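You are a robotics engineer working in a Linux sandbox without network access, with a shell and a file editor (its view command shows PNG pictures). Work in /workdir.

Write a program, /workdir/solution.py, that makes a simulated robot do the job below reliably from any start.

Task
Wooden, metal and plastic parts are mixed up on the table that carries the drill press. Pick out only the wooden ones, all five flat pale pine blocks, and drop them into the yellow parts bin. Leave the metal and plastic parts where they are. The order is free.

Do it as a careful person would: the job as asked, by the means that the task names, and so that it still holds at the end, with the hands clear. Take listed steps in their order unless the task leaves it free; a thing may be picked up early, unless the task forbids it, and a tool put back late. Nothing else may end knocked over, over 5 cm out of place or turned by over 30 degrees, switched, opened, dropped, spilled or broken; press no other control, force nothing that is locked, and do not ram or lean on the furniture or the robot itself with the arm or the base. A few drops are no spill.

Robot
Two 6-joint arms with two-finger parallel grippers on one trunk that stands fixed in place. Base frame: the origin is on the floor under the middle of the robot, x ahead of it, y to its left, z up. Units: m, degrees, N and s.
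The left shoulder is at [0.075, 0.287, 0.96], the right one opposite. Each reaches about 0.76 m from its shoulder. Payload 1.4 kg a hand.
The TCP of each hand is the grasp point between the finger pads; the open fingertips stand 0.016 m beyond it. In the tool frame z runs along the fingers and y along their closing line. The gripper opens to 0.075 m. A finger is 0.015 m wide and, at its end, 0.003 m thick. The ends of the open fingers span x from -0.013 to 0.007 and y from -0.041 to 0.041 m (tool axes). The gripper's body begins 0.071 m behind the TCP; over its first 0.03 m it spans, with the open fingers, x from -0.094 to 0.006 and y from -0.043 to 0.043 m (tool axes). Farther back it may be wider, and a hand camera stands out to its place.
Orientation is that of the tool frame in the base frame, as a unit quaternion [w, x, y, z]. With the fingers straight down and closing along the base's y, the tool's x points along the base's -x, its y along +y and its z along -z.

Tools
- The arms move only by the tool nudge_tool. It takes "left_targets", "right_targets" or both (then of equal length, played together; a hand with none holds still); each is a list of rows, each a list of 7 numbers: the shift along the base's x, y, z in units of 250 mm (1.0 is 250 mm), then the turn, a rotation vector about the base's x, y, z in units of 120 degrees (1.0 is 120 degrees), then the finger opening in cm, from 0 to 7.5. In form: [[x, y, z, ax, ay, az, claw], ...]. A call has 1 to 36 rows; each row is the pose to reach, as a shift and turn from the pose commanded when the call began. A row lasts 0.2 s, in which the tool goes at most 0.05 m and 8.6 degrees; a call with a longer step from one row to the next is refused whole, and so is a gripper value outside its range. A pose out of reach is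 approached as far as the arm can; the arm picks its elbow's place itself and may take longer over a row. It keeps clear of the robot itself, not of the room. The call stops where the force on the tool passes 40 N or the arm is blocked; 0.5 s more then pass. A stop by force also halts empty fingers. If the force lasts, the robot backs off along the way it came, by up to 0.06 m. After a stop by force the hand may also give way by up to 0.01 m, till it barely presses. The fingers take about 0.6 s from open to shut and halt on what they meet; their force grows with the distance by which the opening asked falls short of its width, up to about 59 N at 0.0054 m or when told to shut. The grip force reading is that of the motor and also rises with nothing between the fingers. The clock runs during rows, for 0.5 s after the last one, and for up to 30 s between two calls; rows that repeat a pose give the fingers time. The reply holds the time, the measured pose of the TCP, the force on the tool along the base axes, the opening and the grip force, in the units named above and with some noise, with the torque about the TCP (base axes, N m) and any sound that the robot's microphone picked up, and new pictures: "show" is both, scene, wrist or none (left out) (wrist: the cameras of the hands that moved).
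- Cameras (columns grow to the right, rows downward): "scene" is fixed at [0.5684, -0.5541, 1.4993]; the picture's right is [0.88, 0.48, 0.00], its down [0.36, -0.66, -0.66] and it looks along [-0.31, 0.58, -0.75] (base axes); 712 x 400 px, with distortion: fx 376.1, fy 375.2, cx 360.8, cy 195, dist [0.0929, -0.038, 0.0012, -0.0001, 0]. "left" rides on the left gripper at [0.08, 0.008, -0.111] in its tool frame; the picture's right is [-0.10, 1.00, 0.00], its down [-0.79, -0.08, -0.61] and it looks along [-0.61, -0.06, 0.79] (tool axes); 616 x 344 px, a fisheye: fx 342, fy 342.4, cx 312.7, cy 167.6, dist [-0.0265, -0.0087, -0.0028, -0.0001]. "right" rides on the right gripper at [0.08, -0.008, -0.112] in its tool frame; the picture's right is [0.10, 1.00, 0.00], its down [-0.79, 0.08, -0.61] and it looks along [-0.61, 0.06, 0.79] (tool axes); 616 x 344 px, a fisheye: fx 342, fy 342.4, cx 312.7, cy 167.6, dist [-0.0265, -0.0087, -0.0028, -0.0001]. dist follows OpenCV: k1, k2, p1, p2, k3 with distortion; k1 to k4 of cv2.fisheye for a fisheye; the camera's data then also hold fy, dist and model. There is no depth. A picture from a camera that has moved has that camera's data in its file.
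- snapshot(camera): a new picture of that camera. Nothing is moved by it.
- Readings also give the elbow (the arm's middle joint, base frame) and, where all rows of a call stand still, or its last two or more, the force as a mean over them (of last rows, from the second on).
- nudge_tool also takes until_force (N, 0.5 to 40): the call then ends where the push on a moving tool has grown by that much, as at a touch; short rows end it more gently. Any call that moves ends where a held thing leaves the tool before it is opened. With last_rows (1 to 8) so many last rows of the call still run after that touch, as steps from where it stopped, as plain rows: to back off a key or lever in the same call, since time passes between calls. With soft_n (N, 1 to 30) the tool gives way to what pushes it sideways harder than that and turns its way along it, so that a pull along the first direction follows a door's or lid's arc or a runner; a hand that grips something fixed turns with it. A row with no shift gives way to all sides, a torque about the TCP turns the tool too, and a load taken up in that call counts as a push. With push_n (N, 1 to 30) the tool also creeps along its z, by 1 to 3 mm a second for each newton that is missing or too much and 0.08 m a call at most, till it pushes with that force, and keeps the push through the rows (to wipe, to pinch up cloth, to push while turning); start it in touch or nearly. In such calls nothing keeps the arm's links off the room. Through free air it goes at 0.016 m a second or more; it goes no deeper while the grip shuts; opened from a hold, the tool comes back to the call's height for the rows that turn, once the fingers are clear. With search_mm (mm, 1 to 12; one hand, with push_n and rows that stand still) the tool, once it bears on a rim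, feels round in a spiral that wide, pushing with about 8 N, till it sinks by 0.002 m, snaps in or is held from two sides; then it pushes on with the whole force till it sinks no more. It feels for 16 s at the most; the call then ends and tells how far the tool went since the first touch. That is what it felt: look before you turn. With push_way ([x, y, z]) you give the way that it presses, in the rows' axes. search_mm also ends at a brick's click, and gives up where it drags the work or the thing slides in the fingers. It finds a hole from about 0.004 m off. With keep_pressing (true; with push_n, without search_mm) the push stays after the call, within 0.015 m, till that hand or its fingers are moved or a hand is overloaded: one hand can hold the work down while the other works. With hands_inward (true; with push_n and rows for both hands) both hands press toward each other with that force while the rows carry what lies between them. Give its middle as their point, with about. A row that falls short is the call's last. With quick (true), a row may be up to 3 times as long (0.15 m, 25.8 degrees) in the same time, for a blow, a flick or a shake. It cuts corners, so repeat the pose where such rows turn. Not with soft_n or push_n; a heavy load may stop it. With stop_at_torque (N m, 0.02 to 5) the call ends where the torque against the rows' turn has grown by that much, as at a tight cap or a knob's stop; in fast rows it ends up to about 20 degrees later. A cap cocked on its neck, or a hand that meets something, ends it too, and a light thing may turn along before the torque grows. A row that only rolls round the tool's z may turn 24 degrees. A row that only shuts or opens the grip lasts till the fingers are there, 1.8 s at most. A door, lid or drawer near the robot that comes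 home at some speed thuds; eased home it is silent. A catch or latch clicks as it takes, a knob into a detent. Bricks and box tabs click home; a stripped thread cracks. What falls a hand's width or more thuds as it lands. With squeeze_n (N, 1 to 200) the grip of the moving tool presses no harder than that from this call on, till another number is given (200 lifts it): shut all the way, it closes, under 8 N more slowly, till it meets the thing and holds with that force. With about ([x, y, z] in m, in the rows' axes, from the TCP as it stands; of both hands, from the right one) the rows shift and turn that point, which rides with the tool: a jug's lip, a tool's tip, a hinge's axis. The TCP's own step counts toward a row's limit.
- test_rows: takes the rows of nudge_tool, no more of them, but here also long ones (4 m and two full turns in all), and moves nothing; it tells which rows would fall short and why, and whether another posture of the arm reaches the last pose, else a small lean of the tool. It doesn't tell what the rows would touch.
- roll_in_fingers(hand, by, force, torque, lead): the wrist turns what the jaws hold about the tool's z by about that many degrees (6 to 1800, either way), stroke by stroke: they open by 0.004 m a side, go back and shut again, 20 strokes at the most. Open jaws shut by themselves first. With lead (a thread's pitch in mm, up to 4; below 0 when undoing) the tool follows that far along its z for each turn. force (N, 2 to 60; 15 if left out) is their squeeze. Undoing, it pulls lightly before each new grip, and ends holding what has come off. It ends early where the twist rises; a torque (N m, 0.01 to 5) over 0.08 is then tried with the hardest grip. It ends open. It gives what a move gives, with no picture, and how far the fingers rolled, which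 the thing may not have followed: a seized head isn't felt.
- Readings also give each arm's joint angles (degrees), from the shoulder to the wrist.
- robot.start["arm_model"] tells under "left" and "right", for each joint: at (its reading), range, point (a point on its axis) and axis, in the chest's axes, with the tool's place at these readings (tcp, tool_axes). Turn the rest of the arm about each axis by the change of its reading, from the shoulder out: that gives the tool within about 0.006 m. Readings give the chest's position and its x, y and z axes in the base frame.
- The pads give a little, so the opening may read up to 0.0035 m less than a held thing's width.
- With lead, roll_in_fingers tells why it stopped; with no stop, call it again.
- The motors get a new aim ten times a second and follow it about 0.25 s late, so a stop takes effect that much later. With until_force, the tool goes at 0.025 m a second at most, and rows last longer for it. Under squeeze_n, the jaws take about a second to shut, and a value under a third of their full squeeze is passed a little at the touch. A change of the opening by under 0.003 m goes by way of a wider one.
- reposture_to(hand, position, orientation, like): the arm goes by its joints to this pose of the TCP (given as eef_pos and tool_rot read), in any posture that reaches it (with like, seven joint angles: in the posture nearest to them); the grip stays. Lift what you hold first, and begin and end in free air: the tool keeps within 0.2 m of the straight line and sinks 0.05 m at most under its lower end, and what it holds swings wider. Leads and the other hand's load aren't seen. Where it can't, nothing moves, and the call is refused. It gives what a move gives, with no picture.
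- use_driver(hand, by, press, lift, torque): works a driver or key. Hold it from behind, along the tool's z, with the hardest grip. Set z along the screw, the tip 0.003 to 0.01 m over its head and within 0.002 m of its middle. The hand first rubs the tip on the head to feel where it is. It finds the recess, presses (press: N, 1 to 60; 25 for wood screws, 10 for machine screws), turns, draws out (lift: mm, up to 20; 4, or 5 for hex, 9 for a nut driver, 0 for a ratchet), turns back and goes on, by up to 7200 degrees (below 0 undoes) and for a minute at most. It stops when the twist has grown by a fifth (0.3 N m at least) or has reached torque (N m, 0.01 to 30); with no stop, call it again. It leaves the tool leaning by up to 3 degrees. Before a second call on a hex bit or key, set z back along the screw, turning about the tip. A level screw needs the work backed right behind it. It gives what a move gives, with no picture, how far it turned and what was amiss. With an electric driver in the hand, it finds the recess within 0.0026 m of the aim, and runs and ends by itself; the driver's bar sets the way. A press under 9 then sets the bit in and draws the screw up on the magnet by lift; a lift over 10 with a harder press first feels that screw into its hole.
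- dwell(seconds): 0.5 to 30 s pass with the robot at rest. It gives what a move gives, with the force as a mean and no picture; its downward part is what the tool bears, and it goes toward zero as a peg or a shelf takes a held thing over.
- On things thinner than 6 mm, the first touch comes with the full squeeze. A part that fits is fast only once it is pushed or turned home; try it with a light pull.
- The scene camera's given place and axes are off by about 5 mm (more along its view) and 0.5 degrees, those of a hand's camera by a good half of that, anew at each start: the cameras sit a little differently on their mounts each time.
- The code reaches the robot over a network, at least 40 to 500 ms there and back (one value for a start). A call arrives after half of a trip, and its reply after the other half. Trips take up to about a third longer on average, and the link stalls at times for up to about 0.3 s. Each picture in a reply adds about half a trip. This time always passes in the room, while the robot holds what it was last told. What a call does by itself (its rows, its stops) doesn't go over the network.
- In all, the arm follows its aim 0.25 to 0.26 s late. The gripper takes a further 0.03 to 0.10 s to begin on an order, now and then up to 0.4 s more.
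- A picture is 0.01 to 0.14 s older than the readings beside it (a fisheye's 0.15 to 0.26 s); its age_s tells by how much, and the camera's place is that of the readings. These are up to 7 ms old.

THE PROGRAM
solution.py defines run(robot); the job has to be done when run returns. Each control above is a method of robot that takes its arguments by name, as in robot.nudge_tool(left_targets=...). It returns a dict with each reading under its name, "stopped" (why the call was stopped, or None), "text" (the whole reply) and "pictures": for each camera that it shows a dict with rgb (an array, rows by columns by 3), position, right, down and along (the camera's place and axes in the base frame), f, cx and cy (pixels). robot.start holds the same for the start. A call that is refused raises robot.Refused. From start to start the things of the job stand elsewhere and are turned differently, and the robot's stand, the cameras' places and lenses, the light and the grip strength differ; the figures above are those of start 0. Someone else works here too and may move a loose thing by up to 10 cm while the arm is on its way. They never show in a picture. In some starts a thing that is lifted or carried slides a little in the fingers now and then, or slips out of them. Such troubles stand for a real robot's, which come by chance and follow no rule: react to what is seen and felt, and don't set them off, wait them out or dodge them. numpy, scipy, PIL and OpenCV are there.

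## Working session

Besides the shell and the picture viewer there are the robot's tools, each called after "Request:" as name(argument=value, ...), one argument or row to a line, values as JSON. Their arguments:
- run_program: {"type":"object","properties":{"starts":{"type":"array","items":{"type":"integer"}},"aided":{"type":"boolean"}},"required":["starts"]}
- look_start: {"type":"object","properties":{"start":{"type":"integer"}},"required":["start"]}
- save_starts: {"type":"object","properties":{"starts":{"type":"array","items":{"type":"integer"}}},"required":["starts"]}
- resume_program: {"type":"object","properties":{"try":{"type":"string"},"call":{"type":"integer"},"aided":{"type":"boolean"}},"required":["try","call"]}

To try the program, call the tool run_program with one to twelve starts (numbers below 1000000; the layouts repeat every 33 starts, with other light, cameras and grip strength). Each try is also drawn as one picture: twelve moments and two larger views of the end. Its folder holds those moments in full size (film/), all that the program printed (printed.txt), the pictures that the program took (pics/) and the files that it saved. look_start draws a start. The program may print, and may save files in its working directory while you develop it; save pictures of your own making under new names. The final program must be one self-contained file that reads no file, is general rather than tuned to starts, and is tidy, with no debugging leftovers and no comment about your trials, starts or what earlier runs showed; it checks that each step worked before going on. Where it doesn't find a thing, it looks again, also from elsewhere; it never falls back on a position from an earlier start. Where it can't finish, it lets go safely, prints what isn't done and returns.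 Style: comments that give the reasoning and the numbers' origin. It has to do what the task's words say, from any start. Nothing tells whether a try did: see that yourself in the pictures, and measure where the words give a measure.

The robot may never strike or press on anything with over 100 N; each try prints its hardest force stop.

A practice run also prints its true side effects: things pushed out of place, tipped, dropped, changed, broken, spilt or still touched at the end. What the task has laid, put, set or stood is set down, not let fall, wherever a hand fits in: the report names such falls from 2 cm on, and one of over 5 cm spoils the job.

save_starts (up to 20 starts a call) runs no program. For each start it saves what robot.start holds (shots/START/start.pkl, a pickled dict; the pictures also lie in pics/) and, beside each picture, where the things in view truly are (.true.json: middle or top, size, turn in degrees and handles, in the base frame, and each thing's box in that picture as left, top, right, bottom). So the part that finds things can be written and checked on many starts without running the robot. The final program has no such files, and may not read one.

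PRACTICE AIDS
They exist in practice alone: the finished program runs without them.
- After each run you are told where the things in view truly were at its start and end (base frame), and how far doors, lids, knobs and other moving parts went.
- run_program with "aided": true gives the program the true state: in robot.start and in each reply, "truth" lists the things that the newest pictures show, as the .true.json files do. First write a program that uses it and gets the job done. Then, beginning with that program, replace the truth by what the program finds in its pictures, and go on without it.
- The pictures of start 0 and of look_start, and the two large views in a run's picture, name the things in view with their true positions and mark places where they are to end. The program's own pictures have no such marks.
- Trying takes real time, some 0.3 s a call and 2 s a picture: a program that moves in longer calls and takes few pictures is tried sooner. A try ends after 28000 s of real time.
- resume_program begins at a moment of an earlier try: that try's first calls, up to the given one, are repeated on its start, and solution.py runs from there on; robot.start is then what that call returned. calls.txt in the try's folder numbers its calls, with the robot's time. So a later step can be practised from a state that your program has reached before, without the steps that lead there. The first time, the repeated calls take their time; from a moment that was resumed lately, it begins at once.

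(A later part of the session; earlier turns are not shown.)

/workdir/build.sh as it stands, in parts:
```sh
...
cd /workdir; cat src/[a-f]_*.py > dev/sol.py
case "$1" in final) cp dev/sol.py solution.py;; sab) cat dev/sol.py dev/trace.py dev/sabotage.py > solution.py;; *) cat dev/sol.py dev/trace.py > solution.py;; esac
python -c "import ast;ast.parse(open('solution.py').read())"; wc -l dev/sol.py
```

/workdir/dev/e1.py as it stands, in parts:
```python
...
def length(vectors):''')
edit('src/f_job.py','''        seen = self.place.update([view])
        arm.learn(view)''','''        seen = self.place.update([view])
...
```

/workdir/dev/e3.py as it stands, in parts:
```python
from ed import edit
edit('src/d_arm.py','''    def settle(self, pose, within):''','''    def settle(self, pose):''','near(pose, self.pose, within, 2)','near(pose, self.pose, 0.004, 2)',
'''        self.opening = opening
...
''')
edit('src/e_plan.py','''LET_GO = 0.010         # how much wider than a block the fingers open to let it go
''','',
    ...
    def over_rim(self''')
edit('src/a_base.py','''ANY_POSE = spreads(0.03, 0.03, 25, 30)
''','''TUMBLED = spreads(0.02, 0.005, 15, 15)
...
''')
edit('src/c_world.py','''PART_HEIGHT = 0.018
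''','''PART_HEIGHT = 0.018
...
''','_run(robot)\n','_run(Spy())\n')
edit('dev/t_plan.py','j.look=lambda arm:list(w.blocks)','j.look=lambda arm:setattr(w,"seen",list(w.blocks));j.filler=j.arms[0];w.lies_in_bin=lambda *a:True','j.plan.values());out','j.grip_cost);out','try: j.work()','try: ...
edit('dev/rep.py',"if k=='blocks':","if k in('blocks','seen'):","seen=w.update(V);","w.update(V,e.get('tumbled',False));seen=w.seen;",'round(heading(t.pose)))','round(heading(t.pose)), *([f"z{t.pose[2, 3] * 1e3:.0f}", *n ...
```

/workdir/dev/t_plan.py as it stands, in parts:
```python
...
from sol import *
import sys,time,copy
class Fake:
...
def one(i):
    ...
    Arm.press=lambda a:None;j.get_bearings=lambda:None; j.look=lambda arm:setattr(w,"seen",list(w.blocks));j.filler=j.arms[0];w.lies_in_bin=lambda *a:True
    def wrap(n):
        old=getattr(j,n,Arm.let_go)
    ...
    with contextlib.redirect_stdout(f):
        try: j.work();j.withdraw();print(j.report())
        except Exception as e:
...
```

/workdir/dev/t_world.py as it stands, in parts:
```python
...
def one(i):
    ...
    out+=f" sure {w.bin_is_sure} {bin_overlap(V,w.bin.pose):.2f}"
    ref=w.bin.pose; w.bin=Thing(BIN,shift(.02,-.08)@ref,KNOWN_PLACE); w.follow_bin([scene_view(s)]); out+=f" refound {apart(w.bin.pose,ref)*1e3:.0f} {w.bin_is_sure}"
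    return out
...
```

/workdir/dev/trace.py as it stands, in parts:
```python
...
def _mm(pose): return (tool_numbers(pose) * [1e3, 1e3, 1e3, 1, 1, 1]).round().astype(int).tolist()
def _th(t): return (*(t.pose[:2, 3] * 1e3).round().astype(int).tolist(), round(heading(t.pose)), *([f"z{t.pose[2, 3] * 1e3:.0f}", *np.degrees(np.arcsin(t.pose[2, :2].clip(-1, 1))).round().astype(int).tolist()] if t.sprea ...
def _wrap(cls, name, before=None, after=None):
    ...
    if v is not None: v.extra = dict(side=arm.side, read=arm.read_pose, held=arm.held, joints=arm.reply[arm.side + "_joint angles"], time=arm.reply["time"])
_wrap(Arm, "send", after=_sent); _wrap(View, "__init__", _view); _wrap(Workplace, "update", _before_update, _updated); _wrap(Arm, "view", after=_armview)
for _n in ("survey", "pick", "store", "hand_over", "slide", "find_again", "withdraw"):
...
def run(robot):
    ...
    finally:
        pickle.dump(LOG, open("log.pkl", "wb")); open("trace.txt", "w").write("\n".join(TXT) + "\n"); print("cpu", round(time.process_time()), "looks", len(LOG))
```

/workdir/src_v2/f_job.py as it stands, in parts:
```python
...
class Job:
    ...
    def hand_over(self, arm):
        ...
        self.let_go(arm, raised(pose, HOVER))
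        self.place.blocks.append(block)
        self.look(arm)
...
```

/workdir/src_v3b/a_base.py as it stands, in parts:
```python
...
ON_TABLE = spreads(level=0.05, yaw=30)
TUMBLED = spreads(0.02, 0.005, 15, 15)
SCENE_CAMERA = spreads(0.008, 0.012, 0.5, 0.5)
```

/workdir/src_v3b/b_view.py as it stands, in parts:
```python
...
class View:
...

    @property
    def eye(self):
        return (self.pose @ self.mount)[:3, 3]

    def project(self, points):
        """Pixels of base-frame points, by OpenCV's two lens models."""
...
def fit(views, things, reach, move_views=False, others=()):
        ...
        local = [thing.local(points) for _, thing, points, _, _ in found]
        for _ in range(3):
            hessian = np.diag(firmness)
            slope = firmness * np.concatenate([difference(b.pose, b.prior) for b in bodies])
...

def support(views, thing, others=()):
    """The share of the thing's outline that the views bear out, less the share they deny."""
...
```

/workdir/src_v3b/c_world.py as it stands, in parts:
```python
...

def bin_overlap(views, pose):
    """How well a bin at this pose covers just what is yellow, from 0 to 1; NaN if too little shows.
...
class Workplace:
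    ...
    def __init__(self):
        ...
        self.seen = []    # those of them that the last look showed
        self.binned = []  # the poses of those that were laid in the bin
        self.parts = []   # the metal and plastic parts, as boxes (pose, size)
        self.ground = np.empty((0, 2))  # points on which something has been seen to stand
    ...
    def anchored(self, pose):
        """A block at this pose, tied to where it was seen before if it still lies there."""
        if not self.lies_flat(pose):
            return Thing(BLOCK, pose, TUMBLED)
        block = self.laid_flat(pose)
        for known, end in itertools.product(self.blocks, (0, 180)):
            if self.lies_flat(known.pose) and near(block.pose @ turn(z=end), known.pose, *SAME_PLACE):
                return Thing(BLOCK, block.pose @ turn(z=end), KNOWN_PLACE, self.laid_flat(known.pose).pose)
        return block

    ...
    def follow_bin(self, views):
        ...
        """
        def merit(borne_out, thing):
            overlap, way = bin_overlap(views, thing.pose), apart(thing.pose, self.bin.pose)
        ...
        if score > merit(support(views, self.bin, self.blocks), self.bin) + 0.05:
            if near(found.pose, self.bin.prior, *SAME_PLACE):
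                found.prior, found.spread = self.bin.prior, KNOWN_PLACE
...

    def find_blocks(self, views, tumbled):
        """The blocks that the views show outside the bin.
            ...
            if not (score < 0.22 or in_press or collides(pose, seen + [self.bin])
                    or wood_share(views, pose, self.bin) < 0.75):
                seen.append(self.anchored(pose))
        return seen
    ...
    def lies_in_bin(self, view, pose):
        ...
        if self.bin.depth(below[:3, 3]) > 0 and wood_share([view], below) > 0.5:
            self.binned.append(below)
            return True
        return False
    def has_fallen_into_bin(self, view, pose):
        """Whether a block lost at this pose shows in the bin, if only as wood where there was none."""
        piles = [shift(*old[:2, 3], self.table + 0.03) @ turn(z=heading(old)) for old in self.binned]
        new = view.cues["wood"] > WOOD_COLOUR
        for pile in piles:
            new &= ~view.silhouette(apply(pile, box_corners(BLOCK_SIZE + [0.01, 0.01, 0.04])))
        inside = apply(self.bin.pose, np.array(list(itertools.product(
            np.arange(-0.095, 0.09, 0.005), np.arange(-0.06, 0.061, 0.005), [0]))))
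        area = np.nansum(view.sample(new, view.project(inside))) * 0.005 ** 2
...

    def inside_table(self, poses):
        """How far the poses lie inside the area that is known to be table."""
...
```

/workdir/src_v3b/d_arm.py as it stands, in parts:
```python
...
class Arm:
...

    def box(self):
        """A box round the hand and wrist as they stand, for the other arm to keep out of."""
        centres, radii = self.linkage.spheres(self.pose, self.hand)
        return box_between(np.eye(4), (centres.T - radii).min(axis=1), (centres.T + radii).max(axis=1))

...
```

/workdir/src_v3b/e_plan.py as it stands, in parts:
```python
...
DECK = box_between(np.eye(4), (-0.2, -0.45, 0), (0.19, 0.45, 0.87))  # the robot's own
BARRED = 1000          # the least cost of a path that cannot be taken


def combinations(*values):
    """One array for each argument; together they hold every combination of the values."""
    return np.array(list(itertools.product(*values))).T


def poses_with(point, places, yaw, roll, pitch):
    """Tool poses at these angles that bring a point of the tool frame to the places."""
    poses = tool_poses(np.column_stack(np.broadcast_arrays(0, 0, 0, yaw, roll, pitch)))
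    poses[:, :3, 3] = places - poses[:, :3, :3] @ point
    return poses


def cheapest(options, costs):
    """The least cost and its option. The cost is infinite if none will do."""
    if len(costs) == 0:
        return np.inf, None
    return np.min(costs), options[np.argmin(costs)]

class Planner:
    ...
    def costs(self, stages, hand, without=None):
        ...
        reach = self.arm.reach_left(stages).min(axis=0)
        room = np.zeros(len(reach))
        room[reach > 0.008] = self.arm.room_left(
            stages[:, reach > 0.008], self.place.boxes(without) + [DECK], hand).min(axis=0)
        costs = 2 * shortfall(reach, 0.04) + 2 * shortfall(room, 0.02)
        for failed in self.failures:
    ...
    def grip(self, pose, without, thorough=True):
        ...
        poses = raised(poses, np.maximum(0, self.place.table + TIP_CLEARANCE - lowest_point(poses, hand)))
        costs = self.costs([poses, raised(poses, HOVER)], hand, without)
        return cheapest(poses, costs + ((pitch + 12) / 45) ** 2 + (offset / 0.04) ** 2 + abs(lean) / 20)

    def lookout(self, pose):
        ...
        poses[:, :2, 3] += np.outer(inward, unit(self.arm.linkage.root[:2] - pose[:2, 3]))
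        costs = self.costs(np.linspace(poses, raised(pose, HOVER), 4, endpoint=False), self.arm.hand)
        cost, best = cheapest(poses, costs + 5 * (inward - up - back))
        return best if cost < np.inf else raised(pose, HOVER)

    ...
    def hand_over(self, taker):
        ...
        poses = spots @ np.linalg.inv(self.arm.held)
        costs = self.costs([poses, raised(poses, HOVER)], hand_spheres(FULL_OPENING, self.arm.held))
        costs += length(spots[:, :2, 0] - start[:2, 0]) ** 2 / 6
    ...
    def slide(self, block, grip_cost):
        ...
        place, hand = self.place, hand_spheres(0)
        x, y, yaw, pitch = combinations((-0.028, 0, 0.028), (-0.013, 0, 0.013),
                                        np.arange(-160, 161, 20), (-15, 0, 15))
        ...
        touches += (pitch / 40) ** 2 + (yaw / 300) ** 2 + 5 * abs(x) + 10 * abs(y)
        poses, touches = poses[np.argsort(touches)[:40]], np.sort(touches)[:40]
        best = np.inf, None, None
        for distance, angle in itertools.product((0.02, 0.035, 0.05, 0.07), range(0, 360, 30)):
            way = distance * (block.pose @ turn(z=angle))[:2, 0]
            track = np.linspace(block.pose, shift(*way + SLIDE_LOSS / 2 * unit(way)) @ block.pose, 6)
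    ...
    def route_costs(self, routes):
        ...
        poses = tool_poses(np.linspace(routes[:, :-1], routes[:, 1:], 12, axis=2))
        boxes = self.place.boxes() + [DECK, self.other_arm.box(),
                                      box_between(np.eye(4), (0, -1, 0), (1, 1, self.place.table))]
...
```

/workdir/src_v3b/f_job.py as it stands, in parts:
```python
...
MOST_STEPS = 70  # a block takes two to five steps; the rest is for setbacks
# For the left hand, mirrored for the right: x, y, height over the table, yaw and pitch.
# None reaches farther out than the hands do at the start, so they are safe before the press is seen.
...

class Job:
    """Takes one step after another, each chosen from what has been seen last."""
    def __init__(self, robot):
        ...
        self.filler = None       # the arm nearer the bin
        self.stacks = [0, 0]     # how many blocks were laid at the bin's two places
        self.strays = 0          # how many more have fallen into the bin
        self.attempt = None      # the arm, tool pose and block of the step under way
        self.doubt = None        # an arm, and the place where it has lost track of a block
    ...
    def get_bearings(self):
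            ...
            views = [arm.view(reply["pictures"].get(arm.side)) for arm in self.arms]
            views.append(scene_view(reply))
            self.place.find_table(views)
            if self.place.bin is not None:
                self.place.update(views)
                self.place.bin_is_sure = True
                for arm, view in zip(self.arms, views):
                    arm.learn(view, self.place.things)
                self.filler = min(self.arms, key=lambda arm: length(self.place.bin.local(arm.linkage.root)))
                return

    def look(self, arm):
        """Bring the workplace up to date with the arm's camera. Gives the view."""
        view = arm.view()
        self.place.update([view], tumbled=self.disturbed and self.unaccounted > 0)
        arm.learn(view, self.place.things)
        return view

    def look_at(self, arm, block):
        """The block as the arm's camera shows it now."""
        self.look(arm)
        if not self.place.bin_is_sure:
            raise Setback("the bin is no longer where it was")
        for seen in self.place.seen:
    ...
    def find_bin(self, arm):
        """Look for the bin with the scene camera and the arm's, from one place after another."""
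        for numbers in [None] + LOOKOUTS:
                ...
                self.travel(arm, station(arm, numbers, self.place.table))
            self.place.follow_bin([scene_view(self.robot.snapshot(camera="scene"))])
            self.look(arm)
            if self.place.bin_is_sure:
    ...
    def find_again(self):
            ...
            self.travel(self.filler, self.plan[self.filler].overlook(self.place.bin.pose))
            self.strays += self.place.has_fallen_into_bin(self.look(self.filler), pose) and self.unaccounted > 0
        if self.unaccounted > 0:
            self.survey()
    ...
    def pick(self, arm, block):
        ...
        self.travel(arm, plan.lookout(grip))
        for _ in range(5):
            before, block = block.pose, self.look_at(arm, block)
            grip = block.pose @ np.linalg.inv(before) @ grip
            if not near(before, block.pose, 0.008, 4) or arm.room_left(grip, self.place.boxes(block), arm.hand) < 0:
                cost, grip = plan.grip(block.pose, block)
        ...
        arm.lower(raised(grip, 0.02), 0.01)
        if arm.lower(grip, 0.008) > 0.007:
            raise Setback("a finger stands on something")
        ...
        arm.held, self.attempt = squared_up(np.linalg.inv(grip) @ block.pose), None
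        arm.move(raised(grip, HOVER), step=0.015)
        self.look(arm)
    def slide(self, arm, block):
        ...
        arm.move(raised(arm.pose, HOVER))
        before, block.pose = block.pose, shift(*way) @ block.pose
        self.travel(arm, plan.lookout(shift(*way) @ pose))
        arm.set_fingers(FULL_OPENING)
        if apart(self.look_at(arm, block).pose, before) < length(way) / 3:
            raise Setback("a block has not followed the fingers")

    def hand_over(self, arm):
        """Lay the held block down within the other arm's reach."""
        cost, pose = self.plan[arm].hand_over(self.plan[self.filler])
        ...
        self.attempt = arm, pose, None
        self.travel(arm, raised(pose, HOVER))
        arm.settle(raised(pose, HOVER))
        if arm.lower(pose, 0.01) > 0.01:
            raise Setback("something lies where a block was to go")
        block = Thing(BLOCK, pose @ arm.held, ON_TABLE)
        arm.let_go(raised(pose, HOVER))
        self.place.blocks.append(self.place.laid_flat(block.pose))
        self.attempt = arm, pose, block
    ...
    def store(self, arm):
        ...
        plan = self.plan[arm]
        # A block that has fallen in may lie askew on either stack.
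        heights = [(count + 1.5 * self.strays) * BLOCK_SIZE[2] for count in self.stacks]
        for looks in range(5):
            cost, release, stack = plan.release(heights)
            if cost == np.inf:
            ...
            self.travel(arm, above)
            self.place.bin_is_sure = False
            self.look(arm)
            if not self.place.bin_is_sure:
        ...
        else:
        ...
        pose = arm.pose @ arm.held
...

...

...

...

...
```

```bash
cd /workdir/dev && export OPENBLAS_NUM_THREADS=1 && python - <<'E'
from ed import edit
edit('src/b_view.py',
('def support(views', None), '''def support(views, thing, others=(), strict=True):
    """The share of the thing's outline that the views bear out; if strict, less what they deny."""
    total = 0.0
    for view in views:
        points, normals, edges, in_sight = view.find_edges(thing, others, 0.004)
        if len(points):
            slack = np.maximum(1.5, 0.0025 * view.pixels_per_metre(points))
            borne_out = np.mean(np.abs(view.misses(points, normals, edges)) < slack)
            total += in_sight * max(0, borne_out - strict * (1 - borne_out))
    return total
''')
edit('src/a_base.py',
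'''TUMBLED = spreads(0.02, 0.005, 15, 15)
''','''TUMBLED = spreads(0.02, 0.005, 15, 15)
LEANING = spreads(0.02, 0.001, 15, 15)
''')
edit('src/c_world.py',
'''def bin_overlap(views, pose):''','''def is_phantom(views, pose, blocks):
    """Whether, in every view, the wood for a block at this pose mostly belongs to the blocks."""
    core = apply(pose, BLOCK_CORE)
    return all(np.mean(np.any([block.crossed(view.eye, 2 * core - view.eye) for block in blocks],
                              axis=0)) > 0.5 for view in views)


def bin_overlap(views, pose):''',
'''        self.binned = []  # the poses of those that were laid in the bin
''','''        self.binned = []  # the poses, in the bin's frame, of those that were laid in it
''',
'''        if not self.lies_flat(pose):
            return Thing(BLOCK, pose, TUMBLED)
''','''        if not self.lies_flat(pose):
            # Unless it lies on top of another thing, its lowest corner is on the table.
            gap = apply(pose, BLOCK.corners)[:, 2].min() - self.table
            if gap > 0.012:
                return Thing(BLOCK, pose, TUMBLED)
            return Thing(BLOCK, pose, LEANING, raised(pose, -gap))
''',
('        def merit(borne_out, thing):','            if near(found.pose, self.bin.prior'),'''        def merit(thing):
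            overlap, way = bin_overlap(views, thing.pose), apart(thing.pose, self.bin.pose)
            borne_out = support(views, thing, self.blocks, strict=False)
            plausible = overlap > 0.8 and (borne_out > 0.4 or way < SAME_PLACE[0])
            return overlap + borne_out / 3 - way if plausible else 0

        yaws = heading(self.bin.pose) + np.arange(-45, 46, 7.5)
        guesses = [pose for _, pose in find_rectangles(views, BIN, self.table, 0.007, yaws=yaws)]
        found = max((fitted(views, Thing(BIN, pose, ON_TABLE), 0.03, self.blocks)[1]
                     for pose in [self.bin.pose] + guesses[:3]), key=merit)
        if merit(found) > merit(self.bin) + 0.05:
''',
'''    def find_blocks(self, views, tumbled):''','''    def watch_bin(self, view):
        """Follow the bin in the scene camera's view, where it has moved by more than that errs."""
        known = self.bin
        self.follow_bin([view])
        if near(self.bin.pose, known.pose, 0.015, 5):
            self.bin = known

    def find_blocks(self, views, tumbled):''',
'''                    or wood_share(views, pose, self.bin) < 0.75):
''','''                    or wood_share(views, pose, self.bin) < 0.75 or is_phantom(views, pose, seen)):
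''',
'''            self.binned.append(below)
''','''            self.binned.append(np.linalg.inv(self.bin.pose) @ below)
''',
'''        piles = [shift(*old[:2, 3], self.table + 0.03) @ turn(z=heading(old)) for old in self.binned]
        new = view.cues["wood"] > WOOD_COLOUR
        for pile in piles:
            new &= ~view.silhouette(apply(pile, box_corners(BLOCK_SIZE + [0.01, 0.01, 0.04])))
''','''        new = view.cues["wood"] > WOOD_COLOUR
        for old in self.binned:
            pile = self.bin.pose @ shift(*old[:2, 3], -0.015) @ turn(z=heading(old))
            new &= ~view.silhouette(apply(pile, box_corners(BLOCK_SIZE + [0.01, 0.01, 0.04])))
''',
'''    def inside_table(self, poses):''','''    def free_blocks(self):
        """The blocks on which no other one lies."""
        return [block for block in self.blocks if not collides(
            raised(block.pose, BLOCK_SIZE[2]), [other for other in self.blocks
                                                if other.pose[2, 3] > block.pose[2, 3] + 0.003])]

    def inside_table(self, poses):''')
edit('src/d_arm.py',
'''    def box(self):
        """A box round the hand and wrist as they stand, for the other arm to keep out of."""
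        centres, radii = self.linkage.spheres(self.pose, self.hand)
''','''    def box(self, pose):
        """A box round the hand, wrist and forearm at this pose, for the other arm to keep out of."""
        centres, radii = self.linkage.spheres(pose, self.hand)
''',
'''        for _ in range(3):
            height = self.pose[2, 3]''','''        for _ in range(5):
            height = self.pose[2, 3]''')
edit('src/e_plan.py',
'''BARRED = 1000          # the least cost of a path that cannot be taken
''','''BARRED = 1000          # the least cost of a path that cannot be taken
# For the left hand, mirrored for the right: x, y, height over the table, yaw and pitch.
# None reaches farther out than the hands do at the start, so they are safe before the press is seen.
REST = (0.27, 0.41, 0.30, 0, 0)
LOOKOUTS = [(0.33, 0.20, 0.28, -25, -28), (0.26, 0.12, 0.30, 0, 5), (0.28, 0.30, 0.28, -50, 0),
            (0.26, 0.00, 0.30, -20, -10), (0.27, 0.27, 0.28, 0, 5)]


def station(arm, numbers, table):
    x, y, height, yaw, pitch = numbers
    side = np.sign(arm.linkage.root[1])
    return tool_poses([x, side * y, table + height, side * yaw, 0, pitch])


def over(poses, by=HOVER):
    """The tool poses drawn up in the plane between the fingers, so that these pass what is there."""
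    closing, poses = poses[..., :3, 1], poses.copy()
    poses[..., :3, 3] += by * unit([0, 0, 1] - closing[..., 2:] * closing)
    return poses
''',
'''        room = np.zeros(len(reach))
        room[reach > 0.008] = self.arm.room_left(
            stages[:, reach > 0.008], self.place.boxes(without) + [DECK], hand).min(axis=0)
''','''        resting_arm = self.other_arm.box(station(self.other_arm, REST, self.place.table))
        boxes = self.place.boxes(without) + [DECK, resting_arm]
        room = np.zeros(len(reach))
        room[reach > 0.008] = self.arm.room_left(stages[:, reach > 0.008], boxes, hand).min(axis=0)
''',
'''        costs = self.costs([poses, raised(poses, HOVER)], hand, without)
        return cheapest(poses, costs + ((pitch''','''        costs = self.costs([poses, over(poses)], hand, without)
        costs[Thing(BLOCK, pose, None).depth(apply(poses, PAD[None])[:, 0]) < 0.002] = np.inf
        return cheapest(poses, costs + ((pitch''',
'''np.linspace(poses, raised(pose, HOVER), 4, endpoint=False)''','''np.linspace(poses, over(pose), 4, endpoint=False)''',
'''        return best if cost < np.inf else raised(pose, HOVER)''','''        return best if cost < np.inf else over(pose)''',
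('        x, y, yaw, pitch = combinations((-0.028','        poses, touches = poses[np.argsort'),'''        # Spots on the face that is uppermost, at least 17 mm from its edges or else midway.
        spans = [{-half, 0, half} for half in np.maximum(0, BLOCK_SIZE / 2 - 0.017)]
        up = np.abs(block.pose[2, :3]).argmax()
        spans[up] = [np.sign(block.pose[2, up]) * BLOCK_SIZE[up] / 2]
        *spots, yaw, pitch = combinations(*spans, np.arange(-160, 161, 20), (-15, 0, 15))
        poses = poses_with([0, 0, FINGERTIP], apply(block.pose, np.transpose(spots)), yaw, 0, pitch)
        touches = self.costs([poses, over(poses)], hand, block)
        touches += (pitch / 40) ** 2 + (yaw / 300) ** 2 + 7 * np.abs(np.delete(spots, up, 0)).sum(0)
''',
'''            way = distance * (block.pose @ turn(z=angle))[:2, 0]''','''            way = distance * turn(z=heading(block.pose) + angle)[:2, 0]''',
'''self.other_arm.box(),''','''self.other_arm.box(self.other_arm.pose),''',
'''self.costs([poses, raised(poses, HOVER)], hand_spheres(FULL_OPENING, self.arm.held))''','''self.costs([poses, over(poses)], hand_spheres(FULL_OPENING, self.arm.held))''')
edit('src/f_job.py',
('# For the left hand, mirrored','class Job'),'''

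''',
'''        self.stacks = [0, 0]     # how many blocks were laid at the bin's two places
        self.strays = 0          # how many more have fallen into the bin
''','''        self.scene = camera_pose(robot.start["pictures"]["scene"])
        self.scene_tint = table_tint(robot.start["pictures"]["scene"]["rgb"])
        self.in_bin = 0          # how many blocks are in the bin
        self.layers = [0, 0]     # how many high they lie at its two places
''',
'''    @property
    def in_bin(self):
        return sum(self.stacks) + self.strays

''','',
'''            views.append(scene_view(reply))
''','''            views.append(View(reply["pictures"]["scene"], self.scene_tint, self.scene, SCENE_CAMERA))
''',
'''                self.place.bin_is_sure = True
''','''                self.place.bin_is_sure, self.scene = True, views[-1].pose
''',
('''    def look(self, arm):''','''        arm.learn(view, self.place.things)
        return view'''),'''    def look(self, arm):
        """Bring the workplace up to date with the arm's camera. Gives the view.

        A hand takes its bearings from the bin but seldom sees all of it, so the
        scene camera first makes sure of that.
        """
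        picture = self.robot.snapshot(camera="scene")["pictures"]["scene"]
        view = arm.view()
        self.place.watch_bin(View(picture, self.scene_tint, self.scene, spreads()))
        searching = self.unaccounted > 0 or not self.place.blocks
        self.place.update([view], tumbled=self.disturbed and searching)
''',
'''        """Look for the bin with the scene camera and the arm's, from one place after another."""''','''        """Look for the bin from one place after another."""''',
'''            self.place.follow_bin([scene_view(self.robot.snapshot(camera="scene"))])
''','',
'''            self.strays += self.place.has_fallen_into_bin(self.look(self.filler), pose) and self.unaccounted > 0
''','''            if self.place.has_fallen_into_bin(self.look(self.filler), pose) and self.unaccounted > 0:
                self.in_bin += 1
                self.layers[int(self.place.bin.local(pose[:3, 3])[0] > 0)] += 1.5  # it may lie askew
''',
('''            if not near(before, block.pose, 0.008, 4) or arm.room_left''','''        if arm.lower(grip, 0.008) > 0.007:'''),'''            margins = arm.room_left(grip, self.place.boxes(block), arm.hand), arm.reach_left(over(grip))
            if min(margins) < 0.001 or not near(before, block.pose, 0.008, 4):
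                cost, grip = plan.grip(block.pose, block)
                if cost == np.inf:
                    raise Setback("there is no room to grip a block")
            if near(over(grip), arm.pose, 0.008, 4):
                break
            self.travel(arm, over(grip))
            arm.settle(over(grip))
        else:
            raise Setback("the hand does not come to rest over a block")
        self.attempt = arm, grip, block
        arm.lower(over(grip, 0.02), 0.01)
''',
'''        arm.move(raised(grip, HOVER), step=0.015)''','''        arm.move(over(grip), step=0.015)''',
('''        before, block.pose = block.pose, shift(*way) @ block.pose''','''            raise Setback("a block has not followed'''),'''        before, block.pose = block.pose, shift(*way) @ block.pose
        self.travel(arm, plan.lookout(shift(*way) @ pose))
        arm.set_fingers(FULL_OPENING)
        # It may have turned or toppled, so it is found afresh.
        self.place.blocks.remove(block)
        self.disturbed |= not self.place.lies_flat(before)
        if apart(self.look_at(arm, block).pose, before) < length(way) / 3:
''',
'''        self.travel(arm, raised(pose, HOVER))
        arm.settle(raised(pose, HOVER))
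''','''        self.travel(arm, over(pose))
        arm.settle(over(pose))
''',
'''        arm.let_go(raised(pose, HOVER))''','''        arm.let_go(over(pose))''',
'''        # A block that has fallen in may lie askew on either stack.
        heights = [(count + 1.5 * self.strays) * BLOCK_SIZE[2] for count in self.stacks]
''','',
'''plan.release(heights)''','''plan.release(np.multiply(self.layers, BLOCK_SIZE[2]))''',
'''            self.place.bin_is_sure = False
            self.look(arm)
            if not self.place.bin_is_sure:
''','''            self.place.bin_is_sure = bin_overlap([self.look(arm)], self.place.bin.pose) > 0.8
            if not self.place.bin_is_sure:
''',
('''        self.stacks[stack] += 1''','''    # Choosing'''),'''        if not self.place.lies_in_bin(self.look(arm), pose):
            # The camera of a hand that leans far looks past what is right under it.
            self.travel(arm, plan.overlook(pose))
            if not self.place.lies_in_bin(self.look(arm), pose):
                raise Setback("a block is not seen where it was let go")
        self.in_bin += 1
        self.layers[stack] += 1
        self.doubt = None

''',
'''        pose = arm.pose @ arm.held
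        arm.let_go(above)
''','''        pose = arm.pose @ arm.held
        self.doubt = arm, pose
        arm.let_go(above)
''',
'''self.place.blocks, self.arms):''','''self.place.free_blocks(), self.arms):''',
('''    def work(self):''','''    def report(self):'''),'''    def withdraw(self):
        """Lay down what is still held and take the hands away."""
        self.attempt = None
        for arm in sorted(self.arms, key=lambda arm: arm.pose[2, 3]):
            self.back_off(arm)
            if arm.held is not None:
                self.hand_over(arm)
            self.rest(arm)

    def persist(self, step, most):
        """Take a step, and again after a setback or where it tells that there is more to do."""
        for _ in range(most):
            try:
                if not step():
                    return
            except Setback as reason:
                print(f"Setback: {reason}.")
                self.take_stock()

''',
('''    for stage in job.work''','''    print(job.report())'''),'''    job.persist(job.get_bearings, 2)
    if job.filler is not None:
        job.persist(job.take_step, MOST_STEPS)
        job.persist(job.withdraw, 5)
''')
E
cd /workdir && ./build.sh && sed -n '/def store/,/# Choosing/p' src/f_job.py
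```

```text
1770 dev/sol.py
    def store(self, arm):
        """Look at the bin from right above, lower the held block into it and let go."""
        plan = self.plan[arm]
        for looks in range(5):
            cost, release, stack = plan.release(np.multiply(self.layers, BLOCK_SIZE[2]))
            if cost == np.inf:
                raise Setback("there is no way into the bin")
            self.attempt, above = (arm, release, None), plan.over_rim(release)
            if looks and near(above, arm.pose, 0.025, 15):
                break
            self.travel(arm, above)
            self.place.bin_is_sure = bin_overlap([self.look(arm)], self.place.bin.pose) > 0.8
            if not self.place.bin_is_sure:
                raise Setback("the bin is not seen under the hand")
        else:
            raise Setback("the hand does not come to rest over the bin")
        arm.settle(above)
        arm.lower(release, 0.02)
        if lowest_point(arm.pose, arm.hand) > self.place.table + BIN_SIZE[2] - 0.005:
            raise Setback("a block does not go into the bin")
        pose = arm.pose @ arm.held
        self.doubt = arm, pose
        arm.let_go(above)
        if not self.place.lies_in_bin(self.look(arm), pose):
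            # The camera of a hand that leans far looks past what is right under it.
            self.travel(arm, plan.overlook(pose))
            if not self.place.lies_in_bin(self.look(arm), pose):
                raise Setback("a block is not seen where it was let go")
        self.in_bin += 1
        self.layers[stack] += 1
        self.doubt = None

    # Choosing
```

```bash
cd /workdir/dev && export OPENBLAS_NUM_THREADS=1 && python - <<'E'
from ed import edit
edit('dev/t_plan.py','try: j.work();j.withdraw();print','try: j.persist(j.take_step,70);j.persist(j.withdraw,5);print','import sys,time,copy','import sys,time,copy,sol\nsol.bin_overlap=lambda *a:1')
edit('dev/t_world.py','w.follow_bin([scene_view(s)])','V[2].spread=spreads(); V[2].prior=V[2].pose; w.watch_bin(V[2])')
edit('dev/trace.py','if t.spread is TUMBLED else','if t.spread[3] > 1 else',
'_wrap(Arm, "send", after=_sent);','''def _watched(w, before, r, view):
    SCENES.append(dict(before=before, after=w.bin.pose, table=w.table, blocks=[b.pose for b in w.blocks], lens={**view.lens, "rgb": cv2.imencode(".png", view.lens["rgb"])[1]}, pose=view.pose, tint=view.tint))
    if apart(before, w.bin.pose) > 0 or not w.bin_is_sure: TXT.append(f" SCENE bin {_th(w.bin)} sure {w.bin_is_sure}")
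SCENES = []
_wrap(Workplace, "watch_bin", lambda w, v: w.bin.pose, _watched)
_wrap(Arm, "send", after=_sent);''',
'pickle.dump(LOG, open("log.pkl", "wb"));','pickle.dump(LOG, open("log.pkl", "wb")); pickle.dump(SCENES, open("scenes.pkl", "wb"));')
edit('dev/rep.py','if t.spread is TUMBLED else','if t.spread[3] > 1 else')
E
time python t_plan.py; time python t_world.py | awk '{print $1,$2,$3,$4,$5,$6,$7,$8,$(NF-5),$(NF-4),$(NF-3),$(NF-2),$(NF-1),$NF}' | column -c 200
```

```text
0: L0.2/-0 (x-53 z2 p-0) L0.5/-12 (x46 z2 p-12) L0.5/-36 (x-53 z51 p12) R0.1/-24 ->[43 -4] L0.0/-12 (x46 z26 p-6) R0.0/-12 ->[43 -4] L0.0/-12 (x-53 z40 p-12) calls 139 6s Done: all five blocks are in the bin. | 
1: L0.4/-0 (x-53 z11 p-12) L1.0/-24 (x46 z19 p-0) R0.3/12 ->[47 -8] L0.1/-24 (x-53 z21 p-24) R0.1/-24 ->[47 -8] L0.1/-24 (x46 z38 p-0) SLIDEr[ 39 -19][ 32 -15]/-0 calls 131 5s Setback: a block is no longer where it was. |   File "/workdir/dev/sol.py", line 1562, in find_again |     if self.place.has_fallen_into_bin(self.look(self.filler), pose) and self.unaccounted > 0: |        ~~~~~~~~~~~~~~~~~~~~~~~~~~~~~~^^^^^^^^^^^^^^^^^^^^^^^^^^^^^^ |   File "/workdir/dev/sol.py", line 802, in has_fallen_into_bin |     new = view.cues["wood"] > WOOD_COLOUR |           ^^^^^^^^^ | AttributeError: 'NoneType' object has no attribute 'cues' | 
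2: L0.2/-0 (x-53 z2 p-0) L0.7/-24 (x46 z20 p-12) R0.1/-0 ->[ 41 -12] L0.1/-24 (x-53 z21 p-24) R0.0/-12 ->[43 -4] L0.0/-12 (x46 z26 p-6) SLIDEr[53 -7][-70  -7]/15 calls 130 6s Setback: a block is no longer where it was. |   File "/workdir/dev/sol.py", line 1562, in find_again |     if self.place.has_fallen_into_bin(self.look(self.filler), pose) and self.unaccounted > 0: |        ~~~~~~~~~~~~~~~~~~~~~~~~~~~~~~^^^^^^^^^^^^^^^^^^^^^^^^^^^^^^ |   File "/workdir/dev/sol.py", line 802, in has_fallen_into_bin |     new = view.cues["wood"] > WOOD_COLOUR |           ^^^^^^^^^ | AttributeError: 'NoneType' object has no attribute 'cues' | 
3: SLIDEl[33  2][ 18 -30]/-0 calls 17 1s Setback: a block is no longer where it was. |   File "/workdir/dev/sol.py", line 1562, in find_again |     if self.place.has_fallen_into_bin(self.look(self.filler), pose) and self.unaccounted > 0: |        ~~~~~~~~~~~~~~~~~~~~~~~~~~~~~~^^^^^^^^^^^^^^^^^^^^^^^^^^^^^^ |   File "/workdir/dev/sol.py", line 802, in has_fallen_into_bin |     new = view.cues["wood"] > WOOD_COLOUR |           ^^^^^^^^^ | AttributeError: 'NoneType' object has no attribute 'cues' | 
4: SLIDEr[36  0][ 16 -31]/-0 calls 18 1s Setback: a block is no longer where it was. |   File "/workdir/dev/sol.py", line 1562, in find_again |     if self.place.has_fallen_into_bin(self.look(self.filler), pose) and self.unaccounted > 0: |        ~~~~~~~~~~~~~~~~~~~~~~~~~~~~~~^^^^^^^^^^^^^^^^^^^^^^^^^^^^^^ |   File "/workdir/dev/sol.py", line 802, in has_fallen_into_bin |     new = view.cues["wood"] > WOOD_COLOUR |           ^^^^^^^^^ | AttributeError: 'NoneType' object has no attribute 'cues' | 
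5: L0.4/-0 (x-53 z2 p-0) L0.7/-12* (x46 z16 p-6) L0.5/-12 (x-53 z21 p-12) R0.3/-36 ->[43 -2] L0.0/-12 (x46 z26 p-6) R0.0/-12 ->[43 -4] L0.0/-12 (x-53 z40 p-12) calls 138 6s Done: all five blocks are in the bin. | 
6: L0.4/-0 (x-53 z7 p6) L0.3/-36 (x46 z19 p-12) L0.6/-12 (x-53 z26 p-6) R0.0/-12 ->[ 37 -10] L0.0/-12 (x46 z26 p-6) R0.3/-36 ->[39 -8] L0.0/-12 (x-53 z65 p24) calls 139 6s Done: all five blocks are in the bin. | 
7: L0.4/-0 (x-53 z11 p-12) L0.6/-36 (x46 z19 p-12) L1.0/-24 (x-53 z21 p-24) R0.4/-0* ->[ 37 -10] L0.0/-12 (x46 z26 p-6) R0.4/-0 ->[ 37 -10] L0.0/-12 (x-53 z40 p-12) calls 139 6s Done: all five blocks are in the bin. | 
8: L0.4/-0 (x-53 z11 p-12) L0.3/12 (x46 z2 p12) L0.1/-24 (x-53 z21 p-24) R0.2/-24 ->[37 -8] L0.0/-12 (x46 z34 p6) R0.3/12 ->[37 -8] L0.0/-12 (x-53 z40 p-12) calls 139 6s Done: all five blocks are in the bin. | 
9: L1.1/-12* (x-53 z7 p-18) R0.5/-0 ->[41 -6] L0.4/-12 (x46 z20 p-0) L1.1/-36 (x-53 z21 p-36) R0.0/-12 ->[ 43 -12] L0.1/-24 (x46 z38 p-0) R0.3/12 ->[ 43 -12] L0.1/-24 (x-53 z40 p-24) calls 157 8s Done: all five blocks are in the bin. | 
10: SLIDEr[39 -3][ -1 -20]/-0 calls 18 1s Setback: a block is no longer where it was. |   File "/workdir/dev/sol.py", line 1562, in find_again |     if self.place.has_fallen_into_bin(self.look(self.filler), pose) and self.unaccounted > 0: |        ~~~~~~~~~~~~~~~~~~~~~~~~~~~~~~^^^^^^^^^^^^^^^^^^^^^^^^^^^^^^ |   File "/workdir/dev/sol.py", line 802, in has_fallen_into_bin |     new = view.cues["wood"] > WOOD_COLOUR |           ^^^^^^^^^ | AttributeError: 'NoneType' object has no attribute 'cues' | 
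11: L0.8/-0* (x-53 z2 p-0) L0.5/-36 (x46 z11 p-24) L0.8/-24 (x-53 z21 p-24) R0.0/-12 ->[45 -2] L0.0/-12 (x46 z26 p-18) R0.2/-24 ->[45 -2] L0.0/-12 (x-53 z40 p-12) calls 139 6s Done: all five blocks are in the bin. | 
12: L0.1/-24 (x-53 z2 p-24) L0.8/-24 (x46 z23 p-24) R0.8/-0* ->[43 -4] L0.0/-12 (x-53 z21 p-12) R0.0/-12 ->[43 -4] L0.0/-12 (x46 z30 p-24) SLIDEr[ 55 -16][-63  31]/15 calls 130 6s Setback: a block is no longer where it was. |   File "/workdir/dev/sol.py", line 1562, in find_again |     if self.place.has_fallen_into_bin(self.look(self.filler), pose) and self.unaccounted > 0: |        ~~~~~~~~~~~~~~~~~~~~~~~~~~~~~~^^^^^^^^^^^^^^^^^^^^^^^^^^^^^^ |   File "/workdir/dev/sol.py", line 802, in has_fallen_into_bin |     new = view.cues["wood"] > WOOD_COLOUR |           ^^^^^^^^^ | AttributeError: 'NoneType' object has no attribute 'cues' | 
13: L0.2/-0 (x-53 z2 p-0) L0.7/-24 (x46 z7 p-18) R0.3/-36 ->[ 43 -10] L0.1/-24 (x-53 z21 p-24) R0.0/-12 ->[ 43 -12] L0.1/-24 (x46 z26 p-18) SLIDEr[53 -3][-50  -2]/15 calls 131 7s Setback: a block is no longer where it was. |   File "/workdir/dev/sol.py", line 1562, in find_again |     if self.place.has_fallen_into_bin(self.look(self.filler), pose) and self.unaccounted > 0: |        ~~~~~~~~~~~~~~~~~~~~~~~~~~~~~~^^^^^^^^^^^^^^^^^^^^^^^^^^^^^^ |   File "/workdir/dev/sol.py", line 802, in has_fallen_into_bin |     new = view.cues["wood"] > WOOD_COLOUR |           ^^^^^^^^^ | AttributeError: 'NoneType' object has no attribute 'cues' | 
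14: L0.8/-0* (x-53 z2 p-0) L0.5/-12 (x46 z2 p-12) SLIDEl[38  6][ 33 -37]/-0 calls 55 3s Setback: a block is no longer where it was. |   File "/workdir/dev/sol.py", line 1562, in find_again |     if self.place.has_fallen_into_bin(self.look(self.filler), pose) and self.unaccounted > 0: |        ~~~~~~~~~~~~~~~~~~~~~~~~~~~~~~^^^^^^^^^^^^^^^^^^^^^^^^^^^^^^ |   File "/workdir/dev/sol.py", line 802, in has_fallen_into_bin |     new = view.cues["wood"] > WOOD_COLOUR |           ^^^^^^^^^ | AttributeError: 'NoneType' object has no attribute 'cues' | 
15: L0.3/-36 (x-53 z27 p-0) L1.2/-12* (x46 z2 p-12) L0.9/-24 (x-53 z21 p-24) R0.0/-12 ->[47 -6] L0.1/-24 (x46 z26 p-18) SLIDEr[ 57 -12][-18 -47]/15 calls 112 5s Setback: a block is no longer where it was. |   File "/workdir/dev/sol.py", line 1562, in find_again |     if self.place.has_fallen_into_bin(self.look(self.filler), pose) and self.unaccounted > 0: |        ~~~~~~~~~~~~~~~~~~~~~~~~~~~~~~^^^^^^^^^^^^^^^^^^^^^^^^^^^^^^ |   File "/workdir/dev/sol.py", line 802, in has_fallen_into_bin |     new = view.cues["wood"] > WOOD_COLOUR |           ^^^^^^^^^ | AttributeError: 'NoneType' object has no attribute 'cues' | 
16: L1.4/-12* (x-53 z2 p-12) L0.8/-24 (x46 z20 p-12) SLIDEl[56  5][-46 -20]/15 calls 54 3s Setback: a block is no longer where it was. |   File "/workdir/dev/sol.py", line 1562, in find_again |     if self.place.has_fallen_into_bin(self.look(self.filler), pose) and self.unaccounted > 0: |        ~~~~~~~~~~~~~~~~~~~~~~~~~~~~~~^^^^^^^^^^^^^^^^^^^^^^^^^^^^^^ |   File "/workdir/dev/sol.py", line 802, in has_fallen_into_bin |     new = view.cues["wood"] > WOOD_COLOUR |           ^^^^^^^^^ | AttributeError: 'NoneType' object has no attribute 'cues' | 
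17: L0.4/-12* (x-53 z2 p-12) L0.3/-36 (x46 z19 p-12) L0.7/-24 (x-53 z26 p-18) R0.2/-12 ->[ 43 -12] L0.1/-24 (x46 z26 p-18) R0.0/-12 ->[ 41 -12] L0.1/-24 (x-53 z65 p12) calls 139 6s Done: all five blocks are in the bin. | 
18: L0.8/-0 (x-53 z2 p-0) L0.3/-36 (x46 z11 p-24) SLIDEr[51 -4][-29 -40]/-0 calls 57 3s Setback: a block is no longer where it was. |   File "/workdir/dev/sol.py", line 1562, in find_again |     if self.place.has_fallen_into_bin(self.look(self.filler), pose) and self.unaccounted > 0: |        ~~~~~~~~~~~~~~~~~~~~~~~~~~~~~~^^^^^^^^^^^^^^^^^^^^^^^^^^^^^^ |   File "/workdir/dev/sol.py", line 802, in has_fallen_into_bin |     new = view.cues["wood"] > WOOD_COLOUR |           ^^^^^^^^^ | AttributeError: 'NoneType' object has no attribute 'cues' | 
19: L0.3/-36 (x-53 z7 p-30) L1.2/-0* (x46 z16 p-6) L1.3/-36 (x-53 z21 p-36) R0.3/-36 ->[43 -4] L0.0/-12 (x46 z26 p-6) R0.0/-12 ->[ 41 -12] L0.1/-24 (x-53 z40 p-24) calls 138 6s Done: all five blocks are in the bin. | 
real	0m52.149s
user	1m34.743s
sys	0m4.385s
bash: column: command not found

real	0m49.623s
user	1m32.367s
sys	0m4.165s
```

```bash
cd /workdir/dev && export OPENBLAS_NUM_THREADS=1 && python - <<'E'
from ed import edit
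edit('dev/t_plan.py','    def wrap(n):','''    la=j.look_at
    def look_at(arm,b):
        if b not in w.blocks: w.blocks.append(b)
        return la(arm,b)
    j.look_at=look_at
    def wrap(n):''')
E
python t_plan.py 1 2 3 4 10 12 13 14 15 16 18 | cut -c1-420; python t_world.py | awk '{printf "%s %s %s | ", $1,$(NF-1),$NF}'; python t_world.py | grep -c "n=5"
```

```text
1: L0.4/-0 (x-53 z11 p-12) L1.0/-24 (x46 z19 p-0) R0.3/12 ->[47 -8] L0.5/-24 (x-53 z21 p-24) L0.1/-24 (x46 z38 p-0) R0.1/-24 ->[47 -8] L0.5/-24 (x-53 z40 p-24) L0.1/-24 (x46 z49 p-12) SLIDEr[ 39 -19][ 32 -15]/-0 R0.1/-12 ->[47 -6] L0.5/-24 (x-53 z80 p-42) L0.1/-24 (x46 z59 p-24) calls 221 9s Done: all five blocks are in the bin. | 
2: L0.2/-0 (x-53 z2 p-0) L0.7/-24 (x46 z20 p-12) R0.1/-0 ->[ 41 -12] L0.5/-24 (x-53 z21 p-24) L0.1/-24 (x46 z26 p-18) R0.0/-12 ->[43 -4] L0.5/-12 (x-53 z40 p-12) L0.0/-12 (x46 z49 p-24) SLIDEr[53 -7][-70  -7]/15 L0.7/12* (x-53 z59 p12) calls 187 9s Done: all five blocks are in the bin. | 
3: SLIDEl[33  2][ 18 -30]/-0 L0.1/-12 (x-53 z2 p-12) L0.7/-12 (x46 z2 p-12) L1.8/-0* (x-53 z21 p-0) R0.3/-36 ->[41 -6] L0.5/-12 (x46 z26 p-6) L0.0/-12 (x-53 z40 p-12) R0.0/-12 ->[ 37 -10] L0.5/-12 (x46 z49 p-24) L0.0/-12 (x-53 z80 p18) calls 186 8s Done: all five blocks are in the bin. | 
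4: SLIDEr[36  0][ 16 -31]/-0 L0.2/-12 (x-53 z2 p-12) L0.7/-24 (x46 z11 p-24) R0.8/-36 ->[41 -6] L0.5/-12 (x-53 z21 p-12) L0.0/-12 (x46 z43 p-30) R0.7/-36 ->[41 -6] L0.5/-12 (x-53 z40 p-12) L0.0/-12 (x46 z53 p-30) R0.0/-12 ->[39 -8] L0.5/-12 (x-53 z59 p-12) L0.0/-12 (x46 z72 p-30) calls 220 10s Done: all five blocks are in the bin. | 
10: SLIDEr[39 -3][ -1 -20]/-0 L0.5/-12* (x-53 z7 p-18) R0.0/-12 ->[41 -8] L0.5/-24 (x46 z19 p-0) L0.1/-24 (x-53 z21 p-24) R0.0/-12 ->[ 43 -10] L0.5/-24 (x46 z38 p-0) L0.1/-24 (x-53 z40 p-24) R0.0/-12 ->[ 43 -10] L0.5/-24 (x46 z49 p-12) L0.1/-24 (x-53 z80 p-42) SLIDEr[54 -9][-69 -11]/15 R0.3/-36 ->[41 -8] L0.5/-24 (x46 z59 p-24) L0.1/-24 (x-53 z80 p-42) calls 271 12s Done: all five blocks are in the bin. | 
12: L0.1/-24 (x-53 z2 p-24) L0.8/-24 (x46 z23 p-24) R0.8/-0* ->[43 -4] L0.5/-12 (x-53 z21 p-12) L0.0/-12 (x46 z30 p-24) R0.0/-12 ->[43 -4] L0.5/-12 (x-53 z40 p-12) L0.0/-12 (x46 z53 p-30) SLIDEr[ 55 -16][-63  31]/15 L0.3/-36 (x-53 z80 p-6) calls 187 9s Done: all five blocks are in the bin. | 
13: L0.2/-0 (x-53 z2 p-0) L0.7/-24 (x46 z7 p-18) R0.3/-36 ->[ 43 -10] L0.5/-24 (x-53 z21 p-24) L0.1/-24 (x46 z26 p-18) R0.0/-12 ->[ 43 -12] L0.5/-24 (x-53 z40 p-24) L0.1/-24 (x46 z54 p-30) SLIDEr[53 -3][-50  -2]/15 L0.4/-12* (x-53 z76 p12) calls 187 10s Done: all five blocks are in the bin. | 
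14: L0.8/-0* (x-53 z2 p-0) L0.5/-12 (x46 z2 p-12) SLIDEl[38  6][ 33 -37]/-0 L0.1/-24 (x-53 z21 p-24) R0.3/-36 ->[43 -4] L0.5/-12 (x46 z26 p-6) L0.0/-12 (x-53 z40 p-12) R0.0/-12 ->[43 -4] L0.5/-12 (x46 z49 p-24) L0.0/-12 (x-53 z76 p12) calls 186 8s Done: all five blocks are in the bin. | 
15: L0.3/-36 (x-53 z27 p-0) L1.2/-12* (x46 z2 p-12) L0.9/-24 (x-53 z21 p-24) R0.0/-12 ->[47 -6] L0.5/-24 (x46 z26 p-18) L0.1/-24 (x-53 z40 p-24) SLIDEr[ 57 -12][-18 -47]/15 R0.3/-36 ->[47 -8] L0.5/-24 (x46 z54 p-30) L0.1/-24 (x-53 z80 p6) calls 186 8s Done: all five blocks are in the bin. | 
16: L1.4/-12* (x-53 z2 p-12) L0.8/-24 (x46 z20 p-12) SLIDEl[56  5][-46 -20]/15 L0.1/-24 (x-53 z21 p-24) R0.0/-12 ->[47 -2] L0.5/-24 (x46 z26 p-18) L0.1/-24 (x-53 z40 p-24) R1.0/12* ->[47 -6] L0.5/-24 (x46 z54 p-30) L0.1/-24 (x-53 z80 p6) calls 184 9s Done: all five blocks are in the bin. | 
18: L0.8/-0 (x-53 z2 p-0) L0.3/-36 (x46 z11 p-24) SLIDEr[51 -4][-29 -40]/-0 L0.1/-24 (x-53 z21 p-24) R0.0/-12 ->[ 43 -10] L0.5/-24 (x46 z30 p-24) L0.1/-24 (x-53 z40 p-24) SLIDEr[ 55 -26][-20   1]/-0 R0.1/-24 ->[ 43 -12] L0.5/-24 (x46 z54 p-30) L0.1/-24 (x-53 z76 p-0) calls 201 10s Done: all five blocks are in the bin. | 
0 1 True | 1 6 True | 2 1 True | 3 0 True | 4 1 True | 5 1 True | 6 0 True | 7 1 True | 8 1 True | 9 1 True | 10 0 True | 11 82 True | 12 1 True | 13 1 True | 14 0 True | 15 0 True | 16 1 True | 17 2 True | 18 2 True | 19 2 True | 33 2 True | 34 1 True | 35 0 True | 36 2 True | 37 82 True | 38 1 True | 39 82 True | 40 1 True | 41 0 True | 42 1 True | 43 0 True | 44 1 True | 45 1 True | 46 1 True | 47 1 True | 48 1 True | 49 0 True | 50 2 True | 51 1 True | 52 1 True | 66 1 True | 67 2 True | 68 1 True | 69 2 True | 70 2 True | 71 1 True | 72 1 True | 73 2 True | 74 82 True | 75 1 True | 76 1 True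 | 77 1 True | 78 1 True | 79 0 True | 80 0 True | 81 1 True | 82 0 True | 83 1 True | 84 2 True | 85 1 True | 60
```

```bash
cd /workdir/dev && export OPENBLAS_NUM_THREADS=1 && (python t_bin.py same t99 t106 t103 t114 > /tmp/a.txt & python t_bin.py same t133 t109 t104 t115 > /tmp/b.txt; wait); cat /tmp/a.txt /tmp/b.txt | awk '$6>8 || $8=="False"'; cat /tmp/a.txt /tmp/b.txt | wc -l; python rep.py new t15:6,7,22 t6:8
```

```text
363
t15 6 [(404, 46, 2), (447, -83, 86), (399, -246, 8), (527, 90, 7, 'z731', 1, 88), (620, 141, 98)] kept [(572, -116, 68)] [(456, 180, 0), (749, 77, 91)]
t15 7 [(405, 46, 2), (447, -82, 86), (527, 90, 7, 'z735', 11, 79), (620, 140, 98), (573, -116, 68)] kept [(399, -246, 8)] [(456, 181, 1), (749, 77, 91)]
t15 22 [(570, -115, 69), (474, -64, -1), (529, 89, 7, 'z731', 0, 89)] kept [] [(457, 181, 1), (749, 77, 91)]
t6 8 [(475, -243, 22), (356, -129, 86), (492, 2, -176), (434, -21, -112, 'z729', 3, 35)] kept [(334, -275, 111)] [(375, 118, 12), (658, 23, 90)]
```

```bash
cd /workdir/dev && export OPENBLAS_NUM_THREADS=1 && python - <<'E'
from ed import edit
edit('src/f_job.py','''        block = Thing(BLOCK, pose @ arm.held, ON_TABLE)
''','''        block = self.place.laid_flat(pose @ arm.held)
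''','self.place.blocks.append(self.place.laid_flat(block.pose))','self.place.blocks.append(block)')
from t_world import *
from rep import draw,sheet
ims=[]
for i in (11,37,39,74,1,4):
    s,tr=load(i);V=mkviews(s);w=Workplace();w.find_table(V);w.update(V)
    v=V[2]
    print(i,bin_overlap([v],w.bin.pose),grown(shrunk(v.is_yellow,2),2).sum(),support([v],w.bin,strict=False))
    ims.append(draw(v,w,1,str(i)))
sheet(ims,3)
E
```

```text
11 nan 2818 0.7362637362637363
37 nan 2615 0.8131868131868132
39 nan 2859 0.6813186813186813
74 nan 2796 0.5252525252525253
1 0.9545454545454546 15000 0.6363636363636364
4 0.9649947201689546 19023 0.6172839506172839
```

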